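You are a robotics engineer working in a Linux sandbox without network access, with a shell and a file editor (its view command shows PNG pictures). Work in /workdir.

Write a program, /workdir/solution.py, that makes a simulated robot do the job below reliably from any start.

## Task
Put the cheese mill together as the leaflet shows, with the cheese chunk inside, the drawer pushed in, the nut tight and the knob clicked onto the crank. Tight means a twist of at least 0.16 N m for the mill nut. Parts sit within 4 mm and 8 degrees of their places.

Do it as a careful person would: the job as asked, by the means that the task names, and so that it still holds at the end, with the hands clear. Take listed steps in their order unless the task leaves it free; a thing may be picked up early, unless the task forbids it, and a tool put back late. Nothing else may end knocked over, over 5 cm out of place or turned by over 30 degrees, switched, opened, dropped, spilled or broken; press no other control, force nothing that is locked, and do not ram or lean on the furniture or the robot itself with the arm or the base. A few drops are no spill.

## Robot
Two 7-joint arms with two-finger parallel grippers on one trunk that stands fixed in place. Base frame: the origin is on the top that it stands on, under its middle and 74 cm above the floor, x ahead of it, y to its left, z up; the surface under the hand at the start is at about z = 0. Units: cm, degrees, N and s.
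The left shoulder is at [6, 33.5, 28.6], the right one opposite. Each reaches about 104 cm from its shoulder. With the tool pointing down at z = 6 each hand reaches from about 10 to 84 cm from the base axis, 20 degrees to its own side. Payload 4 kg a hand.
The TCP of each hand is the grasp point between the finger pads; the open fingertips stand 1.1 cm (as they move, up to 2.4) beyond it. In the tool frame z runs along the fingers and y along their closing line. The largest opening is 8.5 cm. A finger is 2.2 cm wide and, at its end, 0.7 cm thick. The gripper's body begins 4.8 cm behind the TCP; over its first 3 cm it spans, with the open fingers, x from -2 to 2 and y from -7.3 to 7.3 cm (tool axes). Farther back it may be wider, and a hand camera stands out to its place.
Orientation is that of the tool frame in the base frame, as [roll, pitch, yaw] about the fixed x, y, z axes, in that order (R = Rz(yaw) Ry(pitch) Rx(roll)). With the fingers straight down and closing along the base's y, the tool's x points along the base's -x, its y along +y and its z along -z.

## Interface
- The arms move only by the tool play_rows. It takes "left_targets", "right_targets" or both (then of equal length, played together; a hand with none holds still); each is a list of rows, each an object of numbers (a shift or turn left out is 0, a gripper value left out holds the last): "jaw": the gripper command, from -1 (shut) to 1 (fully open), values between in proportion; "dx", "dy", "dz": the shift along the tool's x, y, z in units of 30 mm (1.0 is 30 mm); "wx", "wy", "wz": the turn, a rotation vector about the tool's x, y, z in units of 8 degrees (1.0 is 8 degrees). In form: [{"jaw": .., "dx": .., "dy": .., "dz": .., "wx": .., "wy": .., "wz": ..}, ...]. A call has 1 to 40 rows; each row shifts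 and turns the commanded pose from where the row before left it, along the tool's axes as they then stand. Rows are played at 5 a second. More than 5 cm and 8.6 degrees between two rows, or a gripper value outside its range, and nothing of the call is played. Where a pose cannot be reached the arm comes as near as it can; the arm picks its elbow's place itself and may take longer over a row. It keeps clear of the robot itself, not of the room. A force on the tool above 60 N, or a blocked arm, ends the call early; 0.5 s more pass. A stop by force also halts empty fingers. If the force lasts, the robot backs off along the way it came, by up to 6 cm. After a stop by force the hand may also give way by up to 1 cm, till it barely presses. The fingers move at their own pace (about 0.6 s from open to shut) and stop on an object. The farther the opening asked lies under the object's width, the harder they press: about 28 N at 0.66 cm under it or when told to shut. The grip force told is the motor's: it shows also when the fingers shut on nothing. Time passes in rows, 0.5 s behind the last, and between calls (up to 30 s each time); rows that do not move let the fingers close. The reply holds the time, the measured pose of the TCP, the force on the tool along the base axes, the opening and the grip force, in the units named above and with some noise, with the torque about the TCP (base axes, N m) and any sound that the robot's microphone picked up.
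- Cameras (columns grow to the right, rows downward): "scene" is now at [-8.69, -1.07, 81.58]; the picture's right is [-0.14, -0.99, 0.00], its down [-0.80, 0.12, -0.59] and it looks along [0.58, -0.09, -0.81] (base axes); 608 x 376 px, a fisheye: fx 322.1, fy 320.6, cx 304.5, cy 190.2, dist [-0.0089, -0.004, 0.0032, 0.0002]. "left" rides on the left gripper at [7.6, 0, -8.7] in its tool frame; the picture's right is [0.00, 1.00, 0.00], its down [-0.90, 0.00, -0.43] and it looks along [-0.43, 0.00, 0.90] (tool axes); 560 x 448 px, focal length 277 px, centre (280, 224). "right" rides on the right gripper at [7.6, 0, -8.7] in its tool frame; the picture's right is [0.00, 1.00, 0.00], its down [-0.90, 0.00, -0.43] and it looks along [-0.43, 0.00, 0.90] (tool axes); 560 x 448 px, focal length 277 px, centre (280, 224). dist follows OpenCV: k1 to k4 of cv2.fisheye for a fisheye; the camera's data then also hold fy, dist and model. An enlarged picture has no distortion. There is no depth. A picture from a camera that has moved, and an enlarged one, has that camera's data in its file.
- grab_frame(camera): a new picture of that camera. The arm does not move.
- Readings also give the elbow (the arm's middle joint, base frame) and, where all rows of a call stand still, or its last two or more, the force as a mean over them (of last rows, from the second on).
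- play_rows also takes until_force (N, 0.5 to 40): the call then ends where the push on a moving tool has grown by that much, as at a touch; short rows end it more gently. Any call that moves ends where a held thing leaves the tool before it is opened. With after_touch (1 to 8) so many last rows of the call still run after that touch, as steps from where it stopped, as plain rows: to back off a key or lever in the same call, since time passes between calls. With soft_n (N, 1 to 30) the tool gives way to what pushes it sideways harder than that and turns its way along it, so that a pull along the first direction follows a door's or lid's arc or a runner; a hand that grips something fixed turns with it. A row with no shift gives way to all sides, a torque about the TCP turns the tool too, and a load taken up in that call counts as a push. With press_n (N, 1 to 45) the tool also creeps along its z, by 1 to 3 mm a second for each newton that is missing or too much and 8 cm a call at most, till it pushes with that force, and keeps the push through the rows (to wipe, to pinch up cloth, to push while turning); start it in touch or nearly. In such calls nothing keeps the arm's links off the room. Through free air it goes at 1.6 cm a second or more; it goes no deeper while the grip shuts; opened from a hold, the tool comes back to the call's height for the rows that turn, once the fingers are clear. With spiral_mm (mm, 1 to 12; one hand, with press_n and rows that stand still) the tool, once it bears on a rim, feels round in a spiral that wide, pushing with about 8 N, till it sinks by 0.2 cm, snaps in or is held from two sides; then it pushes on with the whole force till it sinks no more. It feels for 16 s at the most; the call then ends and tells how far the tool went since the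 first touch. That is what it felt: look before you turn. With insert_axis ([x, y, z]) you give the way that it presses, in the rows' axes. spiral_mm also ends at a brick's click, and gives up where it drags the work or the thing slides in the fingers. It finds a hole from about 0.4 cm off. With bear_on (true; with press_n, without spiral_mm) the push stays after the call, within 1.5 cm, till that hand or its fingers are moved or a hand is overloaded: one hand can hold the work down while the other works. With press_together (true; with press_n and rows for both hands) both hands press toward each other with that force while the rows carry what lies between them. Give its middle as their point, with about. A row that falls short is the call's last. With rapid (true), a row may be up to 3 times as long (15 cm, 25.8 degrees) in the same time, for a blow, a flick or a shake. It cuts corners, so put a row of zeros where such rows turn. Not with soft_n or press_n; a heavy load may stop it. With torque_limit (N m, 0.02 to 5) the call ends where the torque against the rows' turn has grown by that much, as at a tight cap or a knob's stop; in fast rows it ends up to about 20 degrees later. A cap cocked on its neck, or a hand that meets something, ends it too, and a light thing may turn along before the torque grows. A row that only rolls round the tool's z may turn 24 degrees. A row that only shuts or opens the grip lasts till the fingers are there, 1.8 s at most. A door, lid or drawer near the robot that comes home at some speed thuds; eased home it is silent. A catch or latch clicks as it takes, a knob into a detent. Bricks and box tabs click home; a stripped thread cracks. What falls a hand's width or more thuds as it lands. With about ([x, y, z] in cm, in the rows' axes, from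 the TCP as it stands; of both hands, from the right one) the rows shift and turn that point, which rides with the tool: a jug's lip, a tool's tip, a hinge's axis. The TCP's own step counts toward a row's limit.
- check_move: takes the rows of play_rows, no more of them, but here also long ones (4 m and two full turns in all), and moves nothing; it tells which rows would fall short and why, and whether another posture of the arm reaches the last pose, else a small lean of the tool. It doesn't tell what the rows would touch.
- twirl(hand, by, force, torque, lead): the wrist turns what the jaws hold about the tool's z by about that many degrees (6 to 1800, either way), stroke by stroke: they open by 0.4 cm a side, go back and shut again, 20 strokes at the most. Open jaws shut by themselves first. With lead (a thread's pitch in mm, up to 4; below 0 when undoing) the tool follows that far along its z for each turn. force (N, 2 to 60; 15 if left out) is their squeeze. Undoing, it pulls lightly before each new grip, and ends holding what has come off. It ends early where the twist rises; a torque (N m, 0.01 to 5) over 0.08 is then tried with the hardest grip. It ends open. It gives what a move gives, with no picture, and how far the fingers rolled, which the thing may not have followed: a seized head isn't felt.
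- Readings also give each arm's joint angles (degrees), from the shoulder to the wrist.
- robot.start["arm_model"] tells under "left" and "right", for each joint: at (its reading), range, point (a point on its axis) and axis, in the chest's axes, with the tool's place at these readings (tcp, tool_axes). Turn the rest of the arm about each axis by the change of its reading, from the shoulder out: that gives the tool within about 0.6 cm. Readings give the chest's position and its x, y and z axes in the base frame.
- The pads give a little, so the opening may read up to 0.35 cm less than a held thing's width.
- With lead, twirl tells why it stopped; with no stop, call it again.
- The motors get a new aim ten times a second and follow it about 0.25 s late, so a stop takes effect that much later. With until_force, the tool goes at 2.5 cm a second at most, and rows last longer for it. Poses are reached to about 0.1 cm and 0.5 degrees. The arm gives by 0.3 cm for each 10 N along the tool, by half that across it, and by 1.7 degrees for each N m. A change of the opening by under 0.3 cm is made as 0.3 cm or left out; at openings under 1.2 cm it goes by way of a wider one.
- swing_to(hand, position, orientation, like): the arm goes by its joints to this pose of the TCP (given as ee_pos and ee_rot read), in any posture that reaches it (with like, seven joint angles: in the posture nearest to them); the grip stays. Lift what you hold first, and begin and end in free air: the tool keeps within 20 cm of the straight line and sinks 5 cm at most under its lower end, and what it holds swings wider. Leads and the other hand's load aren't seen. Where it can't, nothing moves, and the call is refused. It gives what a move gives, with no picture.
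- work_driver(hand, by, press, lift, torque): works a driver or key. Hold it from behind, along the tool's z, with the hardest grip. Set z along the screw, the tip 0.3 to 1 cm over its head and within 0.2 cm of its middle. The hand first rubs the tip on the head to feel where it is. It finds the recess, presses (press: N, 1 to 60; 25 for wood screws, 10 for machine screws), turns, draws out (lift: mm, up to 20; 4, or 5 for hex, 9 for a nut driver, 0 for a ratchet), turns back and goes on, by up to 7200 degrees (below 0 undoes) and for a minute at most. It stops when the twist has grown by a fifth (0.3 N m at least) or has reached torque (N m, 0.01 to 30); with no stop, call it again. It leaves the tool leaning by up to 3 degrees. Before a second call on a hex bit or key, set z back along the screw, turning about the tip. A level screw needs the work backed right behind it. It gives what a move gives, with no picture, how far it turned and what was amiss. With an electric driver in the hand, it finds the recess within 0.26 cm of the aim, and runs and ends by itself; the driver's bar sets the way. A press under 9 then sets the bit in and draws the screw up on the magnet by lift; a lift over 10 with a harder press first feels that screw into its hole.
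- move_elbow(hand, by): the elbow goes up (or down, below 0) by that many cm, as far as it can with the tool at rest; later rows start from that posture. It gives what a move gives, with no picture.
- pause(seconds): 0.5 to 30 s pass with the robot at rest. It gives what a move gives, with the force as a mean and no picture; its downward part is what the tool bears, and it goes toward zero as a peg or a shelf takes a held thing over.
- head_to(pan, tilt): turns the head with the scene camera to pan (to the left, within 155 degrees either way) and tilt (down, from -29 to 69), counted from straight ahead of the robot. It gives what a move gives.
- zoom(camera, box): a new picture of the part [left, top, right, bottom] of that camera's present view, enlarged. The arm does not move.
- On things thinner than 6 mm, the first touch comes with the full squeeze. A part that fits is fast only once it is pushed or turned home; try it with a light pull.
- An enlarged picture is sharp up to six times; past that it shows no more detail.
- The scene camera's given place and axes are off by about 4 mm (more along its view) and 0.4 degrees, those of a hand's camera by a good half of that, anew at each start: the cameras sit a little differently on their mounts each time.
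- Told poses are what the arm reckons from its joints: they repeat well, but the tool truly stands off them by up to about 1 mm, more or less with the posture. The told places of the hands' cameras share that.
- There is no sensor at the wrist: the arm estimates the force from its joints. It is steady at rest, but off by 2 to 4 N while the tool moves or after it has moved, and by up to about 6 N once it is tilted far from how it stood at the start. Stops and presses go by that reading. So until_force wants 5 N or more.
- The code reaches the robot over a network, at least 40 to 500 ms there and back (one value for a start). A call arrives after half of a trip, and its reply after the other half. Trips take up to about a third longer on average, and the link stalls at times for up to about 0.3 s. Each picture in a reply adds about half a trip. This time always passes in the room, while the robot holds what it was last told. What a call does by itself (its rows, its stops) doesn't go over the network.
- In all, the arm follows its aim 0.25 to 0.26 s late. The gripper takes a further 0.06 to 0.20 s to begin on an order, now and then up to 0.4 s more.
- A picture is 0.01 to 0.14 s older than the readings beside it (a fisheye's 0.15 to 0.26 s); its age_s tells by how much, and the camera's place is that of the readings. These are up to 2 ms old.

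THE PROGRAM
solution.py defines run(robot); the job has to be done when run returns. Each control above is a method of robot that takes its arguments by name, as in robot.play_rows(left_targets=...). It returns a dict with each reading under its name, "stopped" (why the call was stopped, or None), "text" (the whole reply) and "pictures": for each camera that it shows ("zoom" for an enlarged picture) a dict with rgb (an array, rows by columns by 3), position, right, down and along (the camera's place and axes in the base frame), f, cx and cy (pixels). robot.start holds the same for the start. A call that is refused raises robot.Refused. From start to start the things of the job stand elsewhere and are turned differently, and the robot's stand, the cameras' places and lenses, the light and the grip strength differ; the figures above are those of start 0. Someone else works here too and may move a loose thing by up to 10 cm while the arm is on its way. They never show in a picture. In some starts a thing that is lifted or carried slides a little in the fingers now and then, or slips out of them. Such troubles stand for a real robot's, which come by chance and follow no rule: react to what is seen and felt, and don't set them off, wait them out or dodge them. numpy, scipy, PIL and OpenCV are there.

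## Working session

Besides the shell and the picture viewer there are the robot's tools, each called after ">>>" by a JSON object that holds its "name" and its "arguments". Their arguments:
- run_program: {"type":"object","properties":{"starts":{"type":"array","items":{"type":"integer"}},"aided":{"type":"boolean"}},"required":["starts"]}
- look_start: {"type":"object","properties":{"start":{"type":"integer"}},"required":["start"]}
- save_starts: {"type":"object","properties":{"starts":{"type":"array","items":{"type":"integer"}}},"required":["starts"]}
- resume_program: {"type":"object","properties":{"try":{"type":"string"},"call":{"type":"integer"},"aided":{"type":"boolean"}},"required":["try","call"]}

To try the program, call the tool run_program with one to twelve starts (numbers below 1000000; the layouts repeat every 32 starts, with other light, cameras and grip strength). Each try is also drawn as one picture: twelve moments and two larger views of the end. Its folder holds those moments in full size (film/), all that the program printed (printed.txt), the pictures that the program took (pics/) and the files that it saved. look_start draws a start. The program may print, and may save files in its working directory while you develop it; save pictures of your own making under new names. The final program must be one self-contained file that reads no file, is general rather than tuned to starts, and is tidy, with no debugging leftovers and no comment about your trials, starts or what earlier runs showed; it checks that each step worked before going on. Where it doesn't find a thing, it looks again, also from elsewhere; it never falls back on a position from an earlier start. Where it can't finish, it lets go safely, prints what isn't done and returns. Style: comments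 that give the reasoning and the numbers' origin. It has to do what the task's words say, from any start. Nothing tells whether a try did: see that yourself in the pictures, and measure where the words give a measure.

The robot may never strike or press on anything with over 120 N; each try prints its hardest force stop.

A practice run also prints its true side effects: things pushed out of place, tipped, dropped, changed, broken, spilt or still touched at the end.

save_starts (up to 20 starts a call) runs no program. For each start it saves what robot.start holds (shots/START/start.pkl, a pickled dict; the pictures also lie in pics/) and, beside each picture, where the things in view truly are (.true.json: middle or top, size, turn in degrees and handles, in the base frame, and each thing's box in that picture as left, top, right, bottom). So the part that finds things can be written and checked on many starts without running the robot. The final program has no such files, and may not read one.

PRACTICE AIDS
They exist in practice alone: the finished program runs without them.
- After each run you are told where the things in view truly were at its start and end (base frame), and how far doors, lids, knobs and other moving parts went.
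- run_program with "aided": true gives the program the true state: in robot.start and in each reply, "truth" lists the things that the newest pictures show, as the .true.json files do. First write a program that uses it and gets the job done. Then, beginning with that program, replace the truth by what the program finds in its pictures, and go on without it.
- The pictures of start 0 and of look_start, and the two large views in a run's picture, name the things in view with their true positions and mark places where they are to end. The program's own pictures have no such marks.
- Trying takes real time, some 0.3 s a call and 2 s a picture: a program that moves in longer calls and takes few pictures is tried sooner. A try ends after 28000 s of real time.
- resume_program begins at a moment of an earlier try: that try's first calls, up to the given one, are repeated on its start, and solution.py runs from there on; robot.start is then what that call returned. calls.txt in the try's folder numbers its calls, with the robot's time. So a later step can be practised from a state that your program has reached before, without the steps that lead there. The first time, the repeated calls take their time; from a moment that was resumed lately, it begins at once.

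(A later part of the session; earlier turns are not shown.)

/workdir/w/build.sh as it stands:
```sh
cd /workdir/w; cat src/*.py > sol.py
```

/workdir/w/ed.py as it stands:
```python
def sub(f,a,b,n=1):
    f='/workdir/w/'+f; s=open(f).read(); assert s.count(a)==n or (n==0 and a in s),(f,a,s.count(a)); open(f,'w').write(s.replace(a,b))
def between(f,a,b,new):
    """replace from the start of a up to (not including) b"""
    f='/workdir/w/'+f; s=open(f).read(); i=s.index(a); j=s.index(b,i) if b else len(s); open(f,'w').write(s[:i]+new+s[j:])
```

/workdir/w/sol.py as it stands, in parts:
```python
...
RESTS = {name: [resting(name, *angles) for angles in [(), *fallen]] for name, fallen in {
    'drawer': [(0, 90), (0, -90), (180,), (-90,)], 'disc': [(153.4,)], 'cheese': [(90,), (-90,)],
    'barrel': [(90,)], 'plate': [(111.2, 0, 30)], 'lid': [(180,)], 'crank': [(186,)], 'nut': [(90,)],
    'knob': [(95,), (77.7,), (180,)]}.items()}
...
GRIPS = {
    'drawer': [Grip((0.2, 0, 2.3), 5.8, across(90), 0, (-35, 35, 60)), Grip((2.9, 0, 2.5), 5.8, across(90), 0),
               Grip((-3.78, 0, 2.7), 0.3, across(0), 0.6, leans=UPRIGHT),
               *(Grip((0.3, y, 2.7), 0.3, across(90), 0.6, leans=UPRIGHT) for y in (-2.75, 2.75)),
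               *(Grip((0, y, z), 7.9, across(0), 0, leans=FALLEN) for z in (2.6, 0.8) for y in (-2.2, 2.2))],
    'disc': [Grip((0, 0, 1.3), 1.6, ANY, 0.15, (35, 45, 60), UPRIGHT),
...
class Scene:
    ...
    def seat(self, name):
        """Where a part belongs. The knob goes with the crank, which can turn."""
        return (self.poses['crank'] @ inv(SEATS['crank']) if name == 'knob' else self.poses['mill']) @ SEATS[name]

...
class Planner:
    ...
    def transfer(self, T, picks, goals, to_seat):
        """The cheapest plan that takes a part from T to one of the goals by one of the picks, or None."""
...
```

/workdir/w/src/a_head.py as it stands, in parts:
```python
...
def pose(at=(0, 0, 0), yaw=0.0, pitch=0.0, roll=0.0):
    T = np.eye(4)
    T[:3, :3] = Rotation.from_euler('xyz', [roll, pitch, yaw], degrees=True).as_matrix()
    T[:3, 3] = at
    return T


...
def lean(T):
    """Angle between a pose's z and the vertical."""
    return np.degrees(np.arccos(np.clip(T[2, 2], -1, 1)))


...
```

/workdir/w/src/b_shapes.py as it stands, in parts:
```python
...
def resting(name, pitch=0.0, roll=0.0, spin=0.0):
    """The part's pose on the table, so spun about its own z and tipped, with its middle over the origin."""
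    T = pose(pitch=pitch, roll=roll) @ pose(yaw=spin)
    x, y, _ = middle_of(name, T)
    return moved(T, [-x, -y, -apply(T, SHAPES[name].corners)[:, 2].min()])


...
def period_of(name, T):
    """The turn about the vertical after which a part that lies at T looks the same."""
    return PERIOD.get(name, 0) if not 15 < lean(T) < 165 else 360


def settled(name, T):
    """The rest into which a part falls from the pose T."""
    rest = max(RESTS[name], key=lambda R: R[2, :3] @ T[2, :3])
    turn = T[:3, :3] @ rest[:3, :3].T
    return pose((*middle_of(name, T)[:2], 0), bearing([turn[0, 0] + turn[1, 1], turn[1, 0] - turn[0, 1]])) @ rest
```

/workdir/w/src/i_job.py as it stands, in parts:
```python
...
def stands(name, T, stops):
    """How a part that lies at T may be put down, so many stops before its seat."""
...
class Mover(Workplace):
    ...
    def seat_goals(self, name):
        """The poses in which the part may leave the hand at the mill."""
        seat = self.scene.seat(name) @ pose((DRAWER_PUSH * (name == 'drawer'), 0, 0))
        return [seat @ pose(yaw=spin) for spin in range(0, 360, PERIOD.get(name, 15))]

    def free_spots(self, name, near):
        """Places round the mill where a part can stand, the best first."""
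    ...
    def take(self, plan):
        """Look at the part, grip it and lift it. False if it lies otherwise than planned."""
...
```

```bash
cd /workdir; cat w/src/g_hand.py w/src/h_survey.py
```

```text
# ------------------------------------------------------------------------- working one hand

CAMERA = pose((7.6, 0, -8.7), pitch=-25.5) @ pose(yaw=90)   # right, down, along in the tool frame
TOUCH = 7           # N; the force reading is off by up to 4 N while the arm moves


class Hand:
    """One arm's controls, with its latest readings."""

    def __init__(self, robot, side, chest):
        self.robot, self.side = robot, side
        self.arm = Arm(robot.start['arm_model'][side], chest)
        self.mount = np.eye(4)      # the error of the camera's told place, in the tool frame
        self.refused = []           # poses to which the robot found no way
        self.holds, self.grip, self.in_hand = None, None, None
        self.sound = ''             # the last thing that the microphone picked up
        self.read(robot.start)
        self.aim = self.pose

    def read(self, reply):
        roll, pitch, yaw = reply[f'{self.side}_ee_rot']
        self.pose = pose(reply[f'{self.side}_ee_pos'], yaw, pitch, roll)
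        self.q = np.array(reply[f'{self.side}_joint angles'], float)
        self.force = np.array(reply[f'{self.side}_contact_force'], float)
        self.opening = reply[f'{self.side}_opening']
        return reply

    def call(self, control, **arguments):
        reply = self.read(getattr(self.robot, control)(**arguments))
        self.sound = next((line for line in reply['text'].splitlines() if line.startswith('heard')), self.sound)
        if self.holds and (self.opening < self.grip.width - 0.8 or 'left the tool' in (reply['stopped'] or '')):
            name, self.holds = self.holds, None
            raise Slipped(f'the {name} slipped out of the fingers')
        return reply

    def play(self, rows, **options):
        """Play any number of rows; gives the last reply."""
        for first in range(0, len(rows), 40):
            reply = self.call('play_rows', **{f'{self.side}_targets': rows[first:first + 40]}, **options)
            if reply['stopped']:
                break
        return reply

    def line(self, target, step=2.0, **options):
        """Go straight to a pose in rows of `step` cm and at most 5 degrees."""
        start = self.pose.copy()
        # The wrist sticks within 0.4 degrees of its aim; correcting that would only shake it.
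        if gap_between(start, self.aim)[1] < 1:
            start[:3, :3] = self.aim[:3, :3]
        self.aim = target
        length, angle = gap_between(start, target)
        count = int(np.ceil(max(length / step, angle / 5, 1)))
        turn = twist_between(start, target)[3:] / count
        shift = (target[:3, 3] - start[:3, 3]) / count
        rows = []
        for k in range(count):
            axes = twisted(start, np.r_[0, 0, 0, k * turn])[:3, :3]
            values = np.r_[shift @ axes / 3, np.degrees(turn) / 8]
            rows.append(dict(zip(('dx', 'dy', 'dz', 'wx', 'wy', 'wz'), map(float, values))))
        return self.play(rows, **options)

    def go(self, target, step=2.0):
        """Go to a pose through free air."""
        reply = self.line(target, step)
        length = gap_between(self.pose, target)[0]
        if reply['stopped'] or length > 1:
            raise Trouble(f'the {self.side} arm stopped {length:.1f} cm short: {reply["stopped"]}')

    def settle(self, target, point=(0, 0, 0), within=0.04):
        """Bring a point that rides with the tool onto the vertical through its target. The
        joints stick and slip by about 1 mm, so only part of each miss is made up."""
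        for _ in range(6):
            miss = apply(target, point) - apply(self.pose, point)
            if np.linalg.norm(miss * [1, 1, 0.4]) < within:
                break
            self.line(moved(target, self.pose[:3, 3] + 0.7 * miss - target[:3, 3]))

    def jaw(self, opening):
        self.play([{'jaw': float(np.clip(2 * opening / WIDEST - 1, -1, 1))}])

    def swing(self, end):
        """Go by the joints to a posture. The robot wants the tool to stay within 20 cm of the
        straight line and to sink by 5 cm at most, so a longer arc is made in halves."""
        start = self.q
        way = self.arm.forward(np.linspace(start, end, 15))[0][:, :3, 3]
        bulge = np.linalg.norm(way - np.linspace(way[0], way[-1], 15), axis=1).max()
        if bulge > 14 or way[:, 2].min() < min(way[0, 2], way[-1, 2]) - 3:
            self.swing((start + end) / 2)
            self.swing(end)
            return
        T = self.arm.pose_at(end)
        angles = Rotation.from_matrix(T[:3, :3]).as_euler('xyz', degrees=True)
        try:
            reply = self.call('swing_to', hand=self.side, position=T[:3, 3].tolist(),
                              orientation=angles.tolist(), like=end.tolist())
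        except self.robot.Refused as refusal:
            raise Barred(f'the {self.side} arm refused a swing: {refusal}') from None
        self.aim = T
        if reply['stopped'] or np.abs(self.q - end).max() > 12:
            raise Trouble(f'the {self.side} arm did not end its swing: {reply["stopped"]}')

    def was_refused(self, T):
        return any(length < 6 and angle < 40 for length, angle in (gap_between(T, U) for U in self.refused))

    def balls(self):
        balls = hand_balls(self.opening)
        return np.vstack([balls, load_balls(self.holds, self.in_hand)]) if self.holds else balls

    def look(self, point=None, radius=None):
        """A picture from the hand's camera: all of it, or enlarged around a point."""
        if point is None:
            picture = self.robot.grab_frame(camera=self.side)['pictures'][self.side]
        else:
            x, y, depth = apply(inv(self.pose @ CAMERA), point)
            box = window(np.array([280, 224]) + 277 * np.array([x, y]) / depth, 277 * radius / depth, (560, 448))
            picture = self.robot.zoom(camera=self.side, box=box)['pictures']['zoom']
        return View(picture, self.pose @ self.mount @ inv(self.pose), [(finger_shape(self.opening), self.pose)])


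def window(centre, radius, size):
    """A zoom box of the picture's proportions that holds a circle; pictures are sharp up to 6 times."""
    size = np.array(size)
    half = size / size.min() * np.clip(radius, size.min() / 12, size.min() / 2)
    centre = np.clip(centre, half, size - half)
    return [int(round(v)) for v in (*(centre - half), *(centre + half))]


def mount_error(tools, fits):
    """The error of a hand camera's told place, and the mill's pose, from fits of the mill in
    pictures taken at several rolls of the hand: the error turns with the hand, the mill does not."""
    first = fits[0].pose
    upright = pose((*first[:2, 3], 0), bearing(first[:, 0]))
    # The task gives the camera's error as about 2 mm and 0.2 degrees; the mill stands on z = 0.
    sigma = np.r_[[0.2] * 3, np.radians([0.2] * 3), 10, 10, 0.03, np.radians([0.15, 0.15, 20])]
    roots = [np.linalg.cholesky(fit.info + 1e-6 * np.eye(6)).T for fit in fits]

    def unpack(x):
        return twisted(CAMERA, x[:6]) @ inv(CAMERA), twisted(upright, x[6:])

    def misses(x):
        mount, mill = unpack(x)
        return np.concatenate([x / sigma] + [root @ twist_between(fit.pose, T @ inv(mount) @ inv(T) @ mill)
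                                             for T, fit, root in zip(tools, fits, roots)])

    return unpack(least_squares(misses, np.zeros(12), x_scale=sigma).x)


# ------------------------------------------------------------------- keeping track of things

# Parts of the head's fisheye picture (608 x 376) that, enlarged, cover the table before it.
HEAD_BOXES = ([70, 60, 370, 360], [240, 60, 540, 360], [190, 30, 420, 260])
SURE = 0.55         # a fit counts when this share of its outline lies on edges in the picture


def turns_of(name, T, roughly):
    """The turns worth trying when a part is fitted again; from afar its two ends may be mixed up."""
    period = period_of(name, T)
    if period == 60 and roughly:
        return range(-24, 25, 8)
    return (0,) if not period else (0, -8, 8, 180, 172, 188) if roughly else (0, -8, 8)


def is_apart(point, parts):
    """Whether a point is too far from all these (name, pose) to be one of them."""
    return all(np.linalg.norm((point - middle_of(name, T))[:2]) > 2.5 for name, T in parts)


def claim(candidates, taken):
    """Give each name its best candidate, the surest first, so that no spot is given twice."""
    chosen = {}
    for _, name, T in candidates:
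        if name not in chosen and is_apart(middle_of(name, T), {**taken, **chosen}.items()):
            chosen[name] = T
    return chosen


class Workplace:
    """The two hands and the head, with what they know of the table."""

    def __init__(self, robot):
        self.robot, self.scene = robot, Scene()
        chest = np.eye(4)
        chest[:3] = np.c_[np.transpose(robot.start['chest axes']), robot.start['chest position']]
        self.hands = [Hand(robot, side, chest) for side in ('left', 'right')]
        for hand in self.hands:
            self.scene.poses[f'{hand.side} foot'] = pose((*hand.arm.points[0, :2], 0))
        self.planner = Planner(self.scene, self.hands)

    def travel(self, hand, q):
        """Bring a hand to a posture, with the other one folded away."""
        other = self.planner.other(hand)
        if q is not PARKED:
            self.travel(other, PARKED)
        if np.abs(hand.q - q).max() < 3:
            return
        for skipped in (0, 2, 9):
            route = next(itertools.islice(self.planner.routes(hand, hand.q, q, hand.balls(), beside=other.q),
                                          skipped, None), None)
            if route is None:
                break
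            try:
                for posture in route:
                    hand.swing(posture)
                return
            except Barred:
                continue
        hand.refused.append(hand.arm.pose_at(q))
        raise Barred(f'there is no free way for the {hand.side} arm')

    def head_views(self, pan, tilt):
        for hand in self.hands:
            self.travel(hand, PARKED)
        self.robot.head_to(pan=pan, tilt=tilt)
        return [self.head_zoom(box) for box in HEAD_BOXES]

    def head_zoom(self, box):
        arms = [link for hand in self.hands for link in hand.arm.links(hand.q)]
        fixtures = [(self.scene.shapes[n], self.scene.poses[n]) for n in ('post', 'left foot', 'right foot')]
        return View(self.robot.zoom(camera='scene', box=box)['pictures']['zoom'], blockers=arms + fixtures)

    def find_furniture(self, views):
        """Find the table, the mill, the leaflet and the wall behind it."""
        scene = self.scene
        scene.table = Table(views)
        finders = [Finder(view, scene.table) for view in views]
        for name in ('mill', 'leaflet'):
            shape = scene.shapes[name]
            found = [f for finder in finders for f in finder.find(name, shape, [(pose(), 360)], 3)]
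            if name == 'leaflet':
                # It is put up to be read from the mill's side.
                found = [f for f in found if apply(inv(f[1]), scene.poses['mill'][:3, 3])[0] > 0]
            if not found:
                raise Trouble(f'the {name} is not in view')
            T = max(found, key=lambda f: f[0])[1]
            view = max(views, key=lambda v: v.inside(v.project(apply(T, shape.points))).mean() + v.f / 1e4)
            # The mill looks much the same from its four sides.
            turns, reach = ((0, 90, 180, 270), 1) if name == 'mill' else ((0,), 4)
            fits = [locate([view], shape, T @ pose(yaw=turn), reach, (0, -3, 3)) for turn in turns]
            scene.poses[name] = max(fits, key=lambda f: f.support).pose
        scene.shapes['wall'], scene.poses['wall'] = scene.table.wall_behind(scene.poses['leaflet'])

    def candidates(self, views, names):
        """(score, name, pose) for what looks like the named parts, the best first."""
        scene, found = self.scene, []
        finders = [Finder(view, scene.table, scene.things(but=('head', 'wall', *names))) for view in views]
        for name, finder in itertools.product(names, finders):
            # The parts are laid out upright, but for the knob, which lies on its side.
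            rests = RESTS[name] if name in scene.handled else [RESTS[name][name == 'knob']]
            found += [(score, name, T) for score, T in
                      finder.find(name, SHAPES[name], [(R, period_of(name, R)) for R in rests]) if score > 0.35]
        return sorted(found, key=lambda c: -c[0])

    def spot(self, views, names):
        """Note where the named parts are, as far as the views show them."""
        if names:
            taken = {name: self.scene.poses[name] for name in self.scene.loose() if name not in names}
            self.scene.poses.update(claim(self.candidates(views, names), taken))

    def watch(self, hand):
        """Check the loose parts that the hand's camera shows well; any of them may have been moved."""
        view, doubtful = hand.look(), self.missing()
        for name in self.scene.loose():
            shape, T = SHAPES[name], self.scene.poses[name]
            others = self.scene.things(but=(name, 'head'))
            shown = len(seen_edges(view, shape, T, others)) / len(shape.edges(T, view.eye))
            if shown > 0.6 and np.linalg.norm(T[:3, 3] - view.eye) < 45:
                fit = locate([view], shape, T, 2, turns_of(name, T, True), others)
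                if fit.support > SURE:
                    self.scene.poses[name] = spun_like(name, fit.pose, T)
                else:
                    doubtful.append(name)
        self.spot([view], doubtful)

    def face(self, point, distance, tilts, headings=range(0, 360, 30)):
        """Bring the camera of whichever hand gets there best to face a point; gives that hand or None."""
        poses = [tool((0, 0, 0), heading, tilt) for tilt in tilts for heading in headings]
        paths = [moved(T, point - apply(T @ CAMERA, (0, 0, distance)))[None] for T in poses]
        for _ in range(3):
            choice = self.planner.reach(paths, WIDEST, self.hands, np.arange(len(paths)) // len(headings) / 2)
            if choice is None:
                break
            hand, _, posture = choice
            hand.jaw(WIDEST)
            with contextlib.suppress(Barred):
                self.travel(hand, posture)
                return hand
        return None

    def identify(self, name, point):
        """Look closely at a point from two sides, to tell whether the part is there and how it lies."""
        scene, shape, views, headings = self.scene, SHAPES[name], [], np.arange(0, 360, 30)
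        for _ in range(2):
            hand = self.face(point, 27, (0, 20, 35, 50), headings) or self.face(point, 40, (20, 45, 65), headings)
            if hand:
                views.append(hand.look(point, shape.radius + 3))
                headings = bearing(hand.pose[:, 0]) + np.array([50, 70, 90, 110, -50, -70, -90, -110])
        others, fits = scene.things(but=['head']), []
        for _, _, T in self.candidates(views, [name])[:12]:
            if is_apart(middle_of(name, T), ((other, scene.poses[other]) for other in scene.loose())):
                fits.append(refine(views, shape, T, looseness(T), 0.4, others))
                # It may also lean on something or lie on the mill's base plate.
                leaning = refine(views, shape, T, looseness(T, height=0.7, tip=8), 0.8, others)
                if leaning.support > fits[-1].support + 0.15:
                    fits.append(leaning)
        # An edge speaks for a pose as far as it is found more often than by chance, which is about 0.25.
        best = max(fits, key=lambda f: (f.support - 0.25) * f.length, default=None)
        if best and best.support > SURE:
            scene.poses[name] = best.pose
        return name in scene.poses

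    def outlooks(self, near):
        """Views of the table: of the place where a part was last, then from the head, then from
        the hands over all those stretches that the arms' feet or tall things may hide."""
        scene = self.scene
        hand = self.face(near * [1, 1, 0], 40, (25, 45, 65))
        if hand:
            yield [hand.look()]
        yield self.head_views(0, 58)
        grid = itertools.product(*(np.linspace(18 - h, h - 18, int(np.ceil(h / 17))) for h in scene.table.half))
        for spot in sorted(apply(scene.table.pose, [(x, y, 0) for x, y in grid]), key=lambda p: np.linalg.norm(p - near)):
            hand = self.face(spot, 40, (25, 45, 65))
            if hand:
                yield [hand.look()]

    def search_for(self, name):
        """Find a part that has fallen, has been moved or has not been seen yet."""
        scene, tried = self.scene, []
        for views in self.outlooks(scene.poses.pop(name, scene.poses['mill'])[:3, 3]):
            self.spot(views, [other for other in self.missing() if other != name])
            for _, _, T in self.candidates(views, [name])[:4]:
                point = middle_of(name, T)
                if is_apart(point, tried + [(other, scene.poses[other]) for other in scene.loose()]):
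                    tried.append((name, T))
                    if self.identify(name, point):
                        return
        raise Trouble(f'the {name} is nowhere to be seen')

    def measure_leaflet(self):
        """Parts may lie close under the leaflet, so a hand's camera measures it more finely."""
        scene, T = self.scene, self.scene.poses['leaflet']
        hand = self.face(apply(T, (-4, 0, 8)), 42, (60, 45, 75), bearing(-T[:, 0]) + np.arange(-45, 46, 15))
        if hand:
            fit = locate([hand.look()], LEAFLET, T, 3, (0, -3, 3), scene.things(but=('leaflet', 'head')), level=3)
            if fit.support > SURE:
                scene.poses['leaflet'], scene.margins['leaflet'] = fit.pose, 1

    def missing(self):
        return [name for name in ORDER if name not in self.scene.poses]

    def survey(self):
        # The hands start low over the table; no thing on it is over 27 cm high.
        for hand in self.hands:
            hand.go(raised(hand.pose, max(40 - hand.pose[2, 3], 0)))
        views = self.head_views(0, 58)
        self.find_furniture(views)
        self.spot(views, ORDER)
        for hand in self.hands:
            self.calibrate(hand)
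        self.measure_leaflet()

    def calibrate(self, hand):
        """Measure the mill, and the error of the hand's camera, from three sides."""
        above = self.scene.poses['mill'][:3, 3] + [0, 0, SPINDLE_TOP + 7]
        paths = [np.array([tool(above, heading + roll) for roll in (-90, -45, 0, 45, 90, 45, 0)])
                 for heading in range(0, 360, 30)]
        choice = self.planner.reach(paths, WIDEST, [hand])
        if choice is None:
            raise Trouble(f'the {hand.side} hand cannot look at the mill')
        _, path, q = choice
        hand.jaw(WIDEST)
        self.travel(hand, q)
        hand.mount, tools, fits = np.eye(4), [], []
        for T in path[:5:2]:
            hand.go(T)
            mill, others = self.scene.poses['mill'], self.scene.things(but=('mill', 'head'))
            view = hand.look(apply(mill, (1, 0, 5)), 11)
            fit = locate([view], MILL, mill, 1.5, (0, -2, 2), others, height=0.3, tip=0.5)
            if fit.support < SURE:
                raise Trouble('the mill is not where the head saw it')
            tools.append(hand.pose)
            fits.append(fit)
        hand.mount, self.scene.poses['mill'] = mount_error(tools, fits)

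    def inspect(self, hand, name, reach, roughly=False, **loose):
        """Fit a part in an enlarged picture, within `reach` of where it is believed to be."""
        shape, T = SHAPES[name], self.scene.poses[name]
        view = hand.look(middle_of(name, T), shape.radius + reach + 0.3)
        others = self.scene.things(but=(name, 'head'))
        fit = locate([view], shape, T, reach, turns_of(name, T, roughly), others, **loose)
        fit.pose = spun_like(name, fit.pose, T)
        return fit
```

```bash
cd /workdir; cat w/src/i_job.py
```

```text
# ------------------------------------------------------------------------------ moving parts

# The room that the drawer and the fingers need in front of the slot, in the mill's frame.
LANE = Shape(block(4, 17, -6, 6, 0, 8))


def fit_held(view, name, T, pads):
    """Fit a held part that was last known at T. Between flat pads it can slide along them and
    swing about the closing line, and the cheese can turn on its pointed ends; the fit allows
    for that only where the picture asks for it."""
    shape = SHAPES[name]
    still = refine([view], shape, T, looseness(T, level=0.1, height=0.05, tip=0.5, turn=3), 0.25)
    starts = [T] + search(view, shape, raised(T, -0.5), 1.2, range(-24, 25, 6), frame=pads)
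    slid = [refine([view], shape, U, looseness(U, 0.5, 0.1, 1.5, 6, pads[:3, :3]), 0.25) for U in starts]
    if name == 'cheese':
        slid += [refine([view], shape, U, looseness(U, level=0.3, height=0.1, tip=1.5, turn=5), 0.25)
                 for U in search(view, shape, T, 0.5, range(-20, 21, 5))]
    # A shift along the line of sight changes the picture little, so far slides have to fit better.
    best = max(slid, key=lambda f: f.support - 0.05 * gap_between(f.pose, T)[0])
    return best if best.support > still.support + 0.07 + 0.05 * gap_between(best.pose, T)[0] else still


def stands(name, T, stops):
    """How a part that lies at T may be put down, so many stops before its seat."""
    if stops != 1:
        nearest = sorted(RESTS[name], key=lambda R: -R[2, :3] @ T[2, :3])
        return nearest if stops else nearest[:1]
    # Near the table the hand can tip by only 120 degrees. A flat part that lies on its back is
    # stood on its rim, well past its balance, and let go.
    tips = (45, -45, 55, -55, 65, -65) if name in ('disc', 'lid', 'crank') and lean(T) > 120 else (0,)
    return [resting(name, tip) for tip in tips]


class Mover(Workplace):
    """Takes parts up, carries them and puts them down."""

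    def seat_goals(self, name):
        """The poses in which the part may leave the hand at the mill."""
        seat = self.scene.seat(name) @ pose((DRAWER_PUSH * (name == 'drawer'), 0, 0))
        return [seat @ pose(yaw=spin) for spin in range(0, 360, PERIOD.get(name, 15))]

    def free_spots(self, name, near):
        """Places round the mill where a part can stand, the best first."""
        scene, mill = self.scene, self.scene.poses['mill']
        spots = apply(mill, [(x, y, 0) for radius in (17, 22, 27, 33) for x, y in ring(radius, 20)])
        columns = spots[:, None] + [(0, 0, z) for z in (1, 8, 16, 24)]
        room = np.min([shape.distance(T, columns).min(1) for shape, T in scene.things(but=[name])]
                      + [scene.table.margin(spots)], 0)
        if 'drawer' not in scene.seated:
            room = np.minimum(room, LANE.distance(mill, spots) + 2)
        cost = (np.linalg.norm(spots - mill[:3, 3], axis=1) / 10 + np.linalg.norm(spots - near, axis=1) / 20
                - room.clip(None, 10))
        return [spots[i] for i in np.argsort(cost) if room[i] > SHAPES[name].radius + 3][:10]

    def plan(self, name, T, stops, spots=None):
        """The first leg of a way from T to the seat that has so many stops on the table, or None.
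        With `stops` None, any free spot will do."""
        planner = self.planner
        if stops == 0:
            picks = lean(T) < 20 and planner.picks(name, GRIPS[name][0], T)
            return picks and planner.transfer(T, picks, self.seat_goals(name), True)
        choices = list(filter(None, (planner.picks(name, grip, T) for grip in GRIPS[name])))
        for rest, picks in itertools.product(stands(name, T, stops), choices):
            step = 45 if period_of(name, rest) == 360 else 15
            for spot in spots or self.free_spots(name, T[:3, 3]):
                goals = [pose(spot, yaw) @ rest for yaw in range(0, 360, step)]
                plan = planner.transfer(T, picks, goals, False)
                if plan and stops and period_of(name, settled(name, rest)) < 360:
                    plan = self.plan(name, settled(name, goals[0]), stops - 1, [spot]) and plan
                elif plan and stops:
                    goals = [goal for goal in goals if self.plan(name, settled(name, goal), stops - 1, [spot])]
                    plan = planner.transfer(T, picks, goals, False)
                if plan:
                    return plan
        return None

    def plan_for(self, name):
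        T = self.scene.poses[name]
        return next(filter(None, (self.plan(name, T, stops) for stops in range(2 if lean(T) < 20 else 3))), None)

    def take(self, plan):
        """Look at the part, grip it and lift it. False if it lies otherwise than planned."""
        scene, hand, grasp = self.scene, plan.hand, plan.grasp
        name, grip = grasp.name, grasp.grip
        planned = scene.poses[name]
        hand.jaw(grip.opening)
        self.travel(hand, plan.posture)
        self.watch(hand)
        if gap_between(planned, scene.poses[name])[0] > 4:
            return False
        fit = self.inspect(hand, name, 1, roughly=True)
        if fit.support < SURE:
            self.search_for(name)
            return False
        scene.poses[name] = spun_like(name, fit.pose, planned)
        path = grasp.path(scene.poses[name])
        if (gap_between(planned, scene.poses[name])[1] > 20
                or not self.planner.can_follow(hand, path, grip.opening, **grasp.checks(scene.poses[name]))):
            return False

        # A last look from just above it, where a camera's error of angle counts least.
        hand.go(path[0])
        hand.go(path[5])
        fit = self.inspect(hand, name, 0.5)
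        if fit.support > SURE and gap_between(fit.pose, scene.poses[name])[0] < 0.6:
            scene.poses[name], path = fit.pose, grasp.path(fit.pose)
            hand.go(path[6])
            if not hand.line(path[-1], 0.4, until_force=TOUCH + 2)['stopped']:
                hand.settle(path[-1], within=0.06)
                hand.jaw(0)
                if abs(hand.opening - grip.width + 0.1) < 0.4:
                    # The fingers push the part to their middle.
                    in_hand = inv(hand.pose) @ scene.poses.pop(name)
                    hand.in_hand = moved(in_hand, [0, -apply(in_hand, grip.point)[1], 0])
                    hand.holds, hand.grip = name, grip
                    scene.handled.add(name)
                else:
                    hand.jaw(grip.opening)
            hand.go(path[5], 1)
        hand.go(path[0])
        return hand.holds is not None

    def carry(self, hand, goals, to_seat):
        """Bring the held part over the goal that is best reached; gives that goal."""
        name = hand.holds
        paths = [self.planner.delivery(name, goal @ inv(hand.in_hand), to_seat) for goal in goals]
        choice = self.planner.reach(paths, hand.grip.opening, [hand])
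        if choice is None:
            raise Trouble(f'the {name} cannot be brought there as it is held')
        self.travel(hand, choice[2])
        return choice[1][-1] @ hand.in_hand

    def see_load(self, hand):
        """Measure how the part sits between the fingers. Where the picture leaves that open, the
        last measure stands: the opening tells that it is there, and all that follows is guarded."""
        name, T = hand.holds, hand.pose @ hand.in_hand
        view = hand.look(middle_of(name, T) - [0, 0, 0.3], SHAPES[name].radius + 0.8)
        view.blockers += self.scene.things(but=['head'])
        fit = fit_held(view, name, T, hand.pose @ pose((0, 0, tip_at(hand.opening) - BITE), roll=90))
        if fit.support > SURE:
            hand.in_hand = inv(hand.pose) @ spun_like(name, fit.pose, T)

    def let_go(self, hand, T):
        name, hand.holds = hand.holds, None
        hand.jaw(hand.grip.opening)
        self.scene.poses[name] = T

    def touch_down(self, hand, E, step=0.2):
        """Lower the hand to E. The last 3 mm are not guarded, because after a stop by force the
        hand gives way by as much, and the part would then fall when let go."""
        if not hand.line(raised(E, 0.2), step, until_force=TOUCH)['stopped']:
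            hand.line(raised(E, -0.1), 0.1)

    def set_down(self, hand, goals):
        goal = self.carry(hand, goals, to_seat=False)
        self.see_load(hand)
        hand.go(raised(goal @ inv(hand.in_hand), 1.5))
        self.see_load(hand)
        E = goal @ inv(hand.in_hand)
        self.touch_down(hand, E)
        self.let_go(hand, settled(hand.holds, goal))
        hand.go(raised(E, 3), 0.6)
        hand.go(raised(E, HOVER))

    def back_off(self, hand):
        """After a trouble: lift the hand clear of everything and put what it holds on the table."""
        for _ in range(10):
            clear = hand.pose[2, 3] > HOVER and self.scene.clearance(placed(hand.balls(), hand.pose[None]))[0] > 1.5
            if clear or hand.line(raised(hand.pose, 2.5), 0.6, until_force=2 * TOUCH)['stopped']:
                break
        if hand.holds:
            name, T = hand.holds, hand.pose @ hand.in_hand
            rest = stands(name, T, None)[0]
            spots = self.free_spots(name, T[:3, 3])
            self.set_down(hand, [pose(spot, yaw) @ rest for spot in spots for yaw in range(0, 360, 45)])


# ---------------------------------------------------------------------------------- the job

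SPINDLE = Shape(turned((0.39, SPINDLE_TOP - 3), (0.39, SPINDLE_TOP - 0.15), (0.3, SPINDLE_TOP)))
# The heights in the mill's frame at which a part's underside has to be lined up with something:
# the spindle's top, the disc's hub, the cheese and the ring, the hexagon's top, the pin's top.
GATES = {'disc': [SPINDLE_TOP], 'cheese': [7.4], 'barrel': [9.35, 6.8], 'plate': [SPINDLE_TOP],
         'lid': [15.95], 'crank': [15.95], 'nut': [SPINDLE_TOP], 'knob': [14.95 + PIN_TOP]}
# A part that rests on something beside its seat is at least 6 mm too high (the lid on the barrel's rim).
NEAR_SEAT = 0.45
THREAD = 0.8        # the nut slides down to this height above its seat before the thread takes
PITCH = 1.25        # mm; the thread is M8
TIGHT = 0.3         # N m; 0.16 is asked for, and the wrist's reading is off by up to 0.1


class Job(Mover):

    def see_seat(self, hand):
        """The held part's seat, from the thing that guides it, in the camera that sees the part."""
        scene, name = self.scene, hand.holds
        if name == 'knob':
            guide, shape, point, radius, turn = 'crank', SHAPES['crank'], (PIN_AT - 1, 0, 1), 3, 3
        else:
            guide, shape, point, radius, turn = 'mill', SPINDLE, (0, 0, SPINDLE_TOP - 0.5), 1.5, 0.1
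        T = scene.poses[guide]
        others = scene.things(but=(guide, 'head')) + [(SHAPES[name], hand.pose @ hand.in_hand)]
        fit = locate([hand.look(apply(T, point), radius)], shape, T, 0.4, others=others, turn=turn)
        return fit.pose @ inv(T) @ scene.seat(name) if fit.support > SURE else scene.seat(name)

    def feel_in(self, hand):
        """Let the robot feel for the hole under the held part, with the 8 N that it feels with."""
        hand.play([{}] * 5, press_n=8, spiral_mm=3, insert_axis=(-hand.pose[2, :3]).tolist())

    def slide_in(self, hand, E):
        """Lay the drawer on the base plate before the slot, whose mouth is bevelled by 3 mm, and slide it in."""
        mouth = moved(E, self.scene.poses['mill'][:3, 0] * (DRAWER_SLIDE - 0.6))
        hand.go(raised(mouth, 0.5), 0.5)
        hand.settle(raised(mouth, 0.5), apply(hand.in_hand, (-4, 0, 0)), 0.08)
        hand.line(raised(mouth, 0.05), 0.15)
        hand.line(raised(E, 0.05), 0.2, until_force=TOUCH + 3)

    def lower_in(self, hand, E, seat):
        """Lower the held part, lining it up above each gate; where it bears on a rim, feel for the hole."""
        name = hand.holds
        for gate in GATES[name]:
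            above = raised(E, gate + 0.3 - seat[2, 3])
            if hand.line(above, 0.4, until_force=TOUCH)['stopped']:
                return
            hand.settle(above, hand.in_hand[:3, 3])
        self.touch_down(hand, E)
        if name not in ('cheese', 'barrel') and hand.pose[2, 3] > E[2, 3] + NEAR_SEAT:
            self.feel_in(hand)
            if hand.pose[2, 3] < E[2, 3] + 0.7 * (gate - seat[2, 3]):
                hand.line(raised(E, 0.2), 0.2, until_force=TOUCH)

    def insert(self, hand):
        """Put the held part into its seat, measuring both anew for each try."""
        scene, name = self.scene, hand.holds
        goal = self.carry(hand, self.seat_goals(name), to_seat=True)
        spin = inv(scene.seat(name)) @ goal @ pose((0, 0, THREAD * (name == 'nut')))
        hand.sound = ''
        for _ in range(4):
            path = self.planner.delivery(name, goal @ inv(hand.in_hand), True)
            if name == 'drawer':
                hand.go(raised(path[5], 1.8))
                seat = goal
            else:
                hand.go(path[0])
                seat = self.see_seat(hand) @ spin
                hand.go(raised(seat @ inv(hand.in_hand), entry_rise(name)))
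            self.see_load(hand)
            E = seat @ inv(hand.in_hand)
            if name == 'drawer':
                self.slide_in(hand, E)
            else:
                self.lower_in(hand, E, seat)
            # The drawer only has to be well inside the slot, as it is pushed from there.
            allowed = {'drawer': 0.9, 'nut': 0.3}.get(name, NEAR_SEAT)
            log(name, 'left', (hand.pose - E)[:3, 3].round(2))
            if gap_between(hand.pose, E)[0] > allowed:
                self.see_load(hand)
            left = gap_between(hand.pose @ hand.in_hand, seat)[0]
            if left < allowed:
                break
            back = (path[5] - path[10])[:3, 3]
            hand.go(moved(hand.pose, back * (1 - left / np.linalg.norm(back))), 0.5)
        else:
            raise Trouble(f'the {name} stopped {left:.1f} cm short of its seat')
        self.let_go(hand, hand.pose @ hand.in_hand if name == 'drawer' else scene.seat(name))
        scene.seated.add(name)
        if name == 'nut':
            self.screw(hand)
        hand.go(raised(hand.pose, 2.5), 0.6)
        hand.go(raised(hand.pose, max(entry_rise(name), 6) - 2.5))

    def screw(self, hand):
        """Twirl the nut until the twist rises. A call makes 2.5 turns and the thread has about 7."""
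        for _ in range(5):
            reply = hand.call('twirl', hand=hand.side, by=900, force=15, torque=TIGHT, lead=PITCH)
            if 'rose to the torque' in reply['text']:
                return
        raise Trouble('the nut turns without getting tight')

    def press_knob(self, hand):
        """Press on the knob's top with the shut fingertips, harder and harder, until it snaps."""
        top = self.scene.poses['knob'] @ pose((0, 0, SHAPES['knob'].corners[:, 2].max()))
        T = tool(top[:3, 3], bearing(hand.pose[:, 0])) @ pose((0, 0, -tip_at(0)))
        hand.jaw(0)
        hand.go(raised(T, 0.8), 0.6)
        for force in (15, 25, 35, 45, 45):
            if 'snap' not in hand.sound:
                hand.play([{}] * 10, press_n=force)
                log('pressed', force, (hand.pose - T)[:3, 3].round(2))
        hand.go(raised(T, 2), 0.6)
        hand.go(raised(T, 5))
        hand.jaw(WIDEST)
        if 'snap' not in hand.sound:
            raise Trouble('the knob did not click')

    def push_drawer(self):
        """Push the drawer home by its knob with the shut fingertips; where they stop tells how far it went."""
        scene = self.scene
        home, inward = apply(scene.seat('drawer'), (5.97, 0, 1.72)), -scene.poses['mill'][:3, 0]
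        back, paths = -inward * (DRAWER_PUSH + 2), []
        for heading, tilt in itertools.product(bearing(inward) + np.arange(0, 360, 90), (0, 20, 35, -20)):
            T = tool(home, heading, tilt) @ pose((0, 0, 0.8 - tip_at(0)))
            if abs(T[:3, 2] @ inward) > 0.01 or tilt == 0:
                # The shut fingertips are 2.2 wide and, together, 1.4 thick.
                half = 1.1 * abs(T[:3, 0] @ inward) + 0.7 * abs(T[:3, 1] @ inward) + 0.8 * max(T[:3, 2] @ inward, 0)
                paths.append(path_through(moved(T, -half * inward), back, back + [0, 0, HOVER]))
        choice = self.planner.reach(paths, 0, self.hands, skip=['drawer'])
        if choice is None:
            raise Trouble('no hand can reach to push the drawer')
        hand, path, q = choice
        hand.jaw(0)
        self.travel(hand, q)
        hand.go(path[5])
        for force in (TOUCH + 5, 25, 40):
            hand.line(moved(path[-1], 1.5 * inward), 0.2, until_force=force)
            left = (path[-1] - hand.pose)[:3, 3] @ inward
            log('push left', round(left, 2), path[-1][:3, 2].round(2))
            if left < 0.3:
                break
        hand.go(path[5])
        hand.go(path[0])
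        hand.jaw(WIDEST)
        if abs(left) > 0.6:
            raise Trouble(f'the drawer stands {left:.1f} cm out')
        scene.poses['drawer'] = scene.seat('drawer')
        return hand

    def check(self, hand, name):
        """How far a part that has been let go is seen to be from its seat."""
        T = self.scene.seat(name)
        fit = self.inspect(hand, name, 0.6, height=0.3, tip=3)
        log('check', name, round(fit.support, 2), round(fit.seen, 2), (fit.pose - T)[:3, 3].round(2), gap_between(fit.pose, spun_like(name, T, fit.pose))[1].round(1))

    def make_room(self, name):
        """No grasp reaches a part: move its nearest neighbour that can be moved, or else look again."""
        T = self.scene.poses[name]
        gaps = {other: gap_between(T, self.scene.poses[other])[0] for other in self.scene.loose() if other != name}
        for other in sorted(gaps, key=gaps.get):
            if gaps[other] < 20 and self.plan(other, self.scene.poses[other], None):
                self.move(other, aside=True)
                return
        self.search_for(name)

    def move(self, name, aside=False):
        """Take a part to its seat, or only out of the way; gives the hand that did it."""
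        scene = self.scene
        for _ in range(10):
            if name not in scene.poses:
                self.search_for(name)
            plan = self.plan(name, scene.poses[name], None) if aside else self.plan_for(name)
            if plan is None:
                self.make_room(name)
                continue
            hand = plan.hand
            try:
                if not self.take(plan):
                    continue
                if plan.stands:
                    self.set_down(hand, plan.stands)
                else:
                    self.insert(hand)
                if aside or not plan.stands:
                    return hand
            except Slipped as trouble:
                print(f'Looking for it: {trouble}.')
                scene.poses[name] = settled(name, hand.pose @ hand.in_hand)
                self.back_off(hand)
                self.search_for(name)
            except Trouble as trouble:
                print(f'Trying again: {trouble}.')
                self.back_off(hand)
                if name in scene.seated:
                    raise
        raise Trouble(f'the {name} could not be brought to its place')

    def fit(self, name):
        scene = self.scene
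        if name == 'drawer':
            for other in scene.loose():
                points = apply(scene.poses[other], SHAPES[other].points)
                if other != name and LANE.distance(scene.poses['mill'], points).min() < 0:
                    self.move(other, aside=True)
        hand = self.move(name)
        if name == 'drawer':
            hand = self.push_drawer()
        if name == 'knob':
            self.press_knob(hand)
        self.check(hand, name)

    def withdraw(self):
        for hand in self.hands:
            self.back_off(hand)
        for hand in self.hands:
            self.travel(hand, PARKED)


def run(robot):
    job = Job(robot)
    job.survey()
    for name in ORDER:
        job.fit(name)
    job.withdraw()
```

```bash
cd /workdir/w; cat ed.py; cat t28.py; cat t10.py; cat all10.sh; cat lg.sh; ls /workdir/runs | tail -8; df -h /workdir | tail -1
```

```text
def sub(f,a,b,n=1):
    f='/workdir/w/'+f; s=open(f).read(); assert s.count(a)==n or (n==0 and a in s),(f,a,s.count(a)); open(f,'w').write(s.replace(a,b))
def between(f,a,b,new):
    """replace from the start of a up to (not including) b"""
    f='/workdir/w/'+f; s=open(f).read(); i=s.index(a); j=s.index(b,i) if b else len(s); open(f,'w').write(s[:i]+new+s[j:])
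from t12 import *
def show(p): return 'NONE' if p is None else f'{p.hand.side[0]}{p.grasp.tilt}'+'s'*(p.grasp.slant>0)+'/g'+str([g is p.grasp.grip for g in GRIPS[p.grasp.name]].index(True))+(f'->{lean(p.stands[0]):.0f}' if p.stands else '')
s=int(sys.argv[1])
for n in sys.argv[2:] or ORDER:
    W,sc=setup(s,n)
    for k,R in list(enumerate(RESTS[n]))[1:]:
        line=f'{n} rest{k}:'
        for yaw in (10,130,250):
            t0=time.time(); spot=W.free_spots(n,sc.poses['mill'][:3,3])[yaw//100*2]; sc.poses[n]=pose(spot,yaw)@R
            line+=' '+show(W.plan_for(n))+f'({time.time()-t0:.0f}s)'
        print(line,flush=True)
from t7 import *
class Fake:
    def __init__(s,st): s.start=st
for s in map(int,sys.argv[1:]):
    st,_=world(s); P,table,tr=pickle.load(open(f'/tmp/scene{s}.pkl','rb'))
    W=Job(Fake(st)); sc=W.scene; sc.poses.update(P); sc.table=table; sc.shapes['wall']=table.wall_behind(P['leaflet'])[0]
    for n in ORDER:
        if n in tr and n in ('cheese','knob'): sc.poses[n]=tr[n]
    for h in W.hands: h.q=PARKED
    sc.margins['leaflet']=1
    if 'leaflet' in tr: sc.poses['leaflet']=tr['leaflet']
    line=f'{s}:'; t0=time.time()
    def show(p): return 'NONE' if p is None else f'{p.hand.side[0]}{p.grasp.tilt}'+'s'*(p.grasp.slant>0)+['','b','c','d'][[g is p.grasp.grip for g in GRIPS[p.grasp.name]].index(True)]+('*' if p.stands else '')
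    for o in sc.loose():
        if o!='drawer' and LANE.distance(P['mill'],apply(sc.poses[o],SHAPES[o].points)).min()<0:
            p=W.plan(o,sc.poses[o],None); line+=f' ({o} {show(p)})'
            if p: sc.poses[o]=p.stands[0]
    for n in ORDER:
        p=W.plan_for(n); line+=f' {n[:3]}:'+show(p)
        sc.poses[n]=sc.seat(n); sc.seated.add(n)
    print(line,round(time.time()-t0,1),flush=True)
cd /workdir/w; export OMP_NUM_THREADS=1; (python3 t10.py 0 1 2 3 4 5 6 7 8 9 > /tmp/a.txt 2>&1 &  python3 t10.py 10 11 12 13 14 15 16 17 18 19 > /tmp/b.txt 2>&1; wait); cat /tmp/a.txt /tmp/b.txt
# usage: lg.sh run_dir_suffix [pattern to start from] [max lines]; V=1 shows calls too
d=$(ls -d /workdir/runs/*$1 | tail -1)
sed -n "/${2:-.}/,\$p" $d/log.txt | grep -v -E '^ +(File|~|\^|try:|return|self\.|for |raise|hand\.|if |\(self|reply|r=|\.\.\.)|^Traceback| watch ' | { if [ -z "$V" ]; then grep -v -E '^#.*(\] |o[0-9.]+ )$'; else cat; fi; } | sed -E 's/-0\.0+( |\])/0\1/g; s/ 0\.0+( |\])/ 0\1/g' | cut -c1-${W:-150} | head -${3:-200}
019_start2
019_start7
020_start19
021_start19
022_start0
022_start1
022_start2
022_start7
/dev/vda        252G  2.5G   79G   4% /
```

```bash
cd /workdir/w; cat > e5.py <<'EOF'
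from ed import *
between('src/i_job.py','def stands(name, T, stops):','class Mover','''def rests_like(name, T):
    """The part's rests, the one that is tipped most like T first."""
    return sorted(RESTS[name], key=lambda R: -R[2, :3] @ T[2, :3])


def uprights(name, T):
    """The poses in which a part that lies at T may be let go so as to end upright. Near the table
    the hand can tip by only 120 degrees, so a flat part that lies on its back is stood on its rim,
    well past its balance."""
    tips = (45, -45, 55, -55, 65, -65) if name in ('disc', 'lid', 'crank') and lean(T) > 120 else (0,)
    return [resting(name, tip) for tip in tips]


''')
between('src/i_job.py','    def plan(self, name, T, stops','    def take(self','''    def plan_to_seat(self, name, T):
        picks = lean(T) < 20 and self.planner.picks(name, GRIPS[name][0], T)
        return picks and self.planner.transfer(T, picks, self.seat_goals(name), True)

    def plan_to_table(self, name, rests, onward=False):
        """A plan that puts a part on a free spot in the first of the rests that it can be given;
        with `onward`, only so that it can be taken from there to its seat."""
        T, planner = self.scene.poses[name], self.planner
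        choices = filter(None, (planner.picks(name, grip, T) for grip in GRIPS[name]))
        spots = self.free_spots(name, T[:3, 3])
        for rest, picks, spot in itertools.product(rests, choices, spots):
            step = 45 if period_of(name, rest) == 360 else 15
            goals = [pose(spot, yaw) @ rest for yaw in range(0, 360, step)]
            plan = planner.transfer(T, picks, goals, False)
            if plan and onward and period_of(name, settled(name, rest)) < 360:
                plan = self.plan_to_seat(name, settled(name, goals[0])) and plan
            elif plan and onward:
                goals = [goal for goal in goals if self.plan_to_seat(name, settled(name, goal))]
                plan = planner.transfer(T, picks, goals, False)
            if plan:
                return plan
        return None

    def plan_aside(self, name):
        return self.plan_to_table(name, rests_like(name, self.scene.poses[name])[:1])

    def plan_for(self, name):
        """The next leg of a part's way: to its seat, or else upright on the table, or else at
        least half upright, or else into the open."""
        T = self.scene.poses[name]
        halfway = [rest for rest in rests_like(name, T) if 20 < lean(rest) < lean(T) - 40]
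        return (self.plan_to_seat(name, T) or self.plan_to_table(name, uprights(name, T), onward=True)
                or self.plan_to_table(name, halfway) or self.plan_aside(name))

''')
sub('src/i_job.py','rest = stands(name, T, None)[0]','rest = rests_like(name, T)[0]')
sub('src/i_job.py','self.plan(other, self.scene.poses[other], None)','self.plan_aside(other)')
sub('src/i_job.py','self.plan(name, scene.poses[name], None) if aside','self.plan_aside(name) if aside')
sub('t10.py','W.plan(o,sc.poses[o],None)','W.plan_aside(o)')
sub('t10.py',"'NONE' if p is None","'NONE' if not p")
sub('t28.py',"'NONE' if p is None","'NONE' if not p")
EOF
python3 e5.py; sh build.sh; export OMP_NUM_THREADS=1; (timeout 550 python3 t28.py 2 drawer disc cheese barrel > /tmp/a.txt 2>&1 & timeout 550 python3 t28.py 2 plate lid crank nut knob > /tmp/b.txt 2>&1; wait); cat /tmp/a.txt /tmp/b.txt
```

```text
drawer rest1: l-45/g6->0(2s) l60/g6->0(2s) l60/g6->0(2s)
drawer rest2: r0/g5->90(2s) r-45/g5->0(2s) r-35/g5->0(2s)
drawer rest3: r-20/g6->90(2s) r-45/g6->90(1s) r-35/g6->90(1s)
drawer rest4: r60/g0->0(6s) l60/g0->0(2s) r45/g0->0(2s)
disc rest1: l-45/g1->45(2s) r-20/g1->65(3s) r60/g1->45(2s)
cheese rest1: l45/g0->0(2s) r0/g0->90(1s) r60/g0->0(2s)
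cheese rest2: r60/g0->0(5s) l45/g0->0(2s) l60/g0->0(2s)
barrel rest1: l45/g0->0(2s) r0/g0->90(0s) r60/g0->0(2s)
plate rest1: l-35/g0->0(1s) r-45/g0->0(1s) r0/g0->111(1s)
lid rest1: l-45/g1->65(4s) r60/g1->65(4s) l60/g1->65(4s)
crank rest1: r-45/g2->55(4s) r-45/g2->55(3s) r60/g2->55(3s)
nut rest1: l-45/g0->0(2s) r45/g0->0(2s) l0/g0->90(1s)
knob rest1: l-35/g0->0(2s) r-45/g0->0(2s) r0/g0->95(1s)
knob rest2: l35/g0->0(1s) r-45/g0->0(1s) r0/g0->78(1s)
knob rest3: l45/g0->95(2s) r-45/g0->95(2s) r0/g0->180(5s)
```

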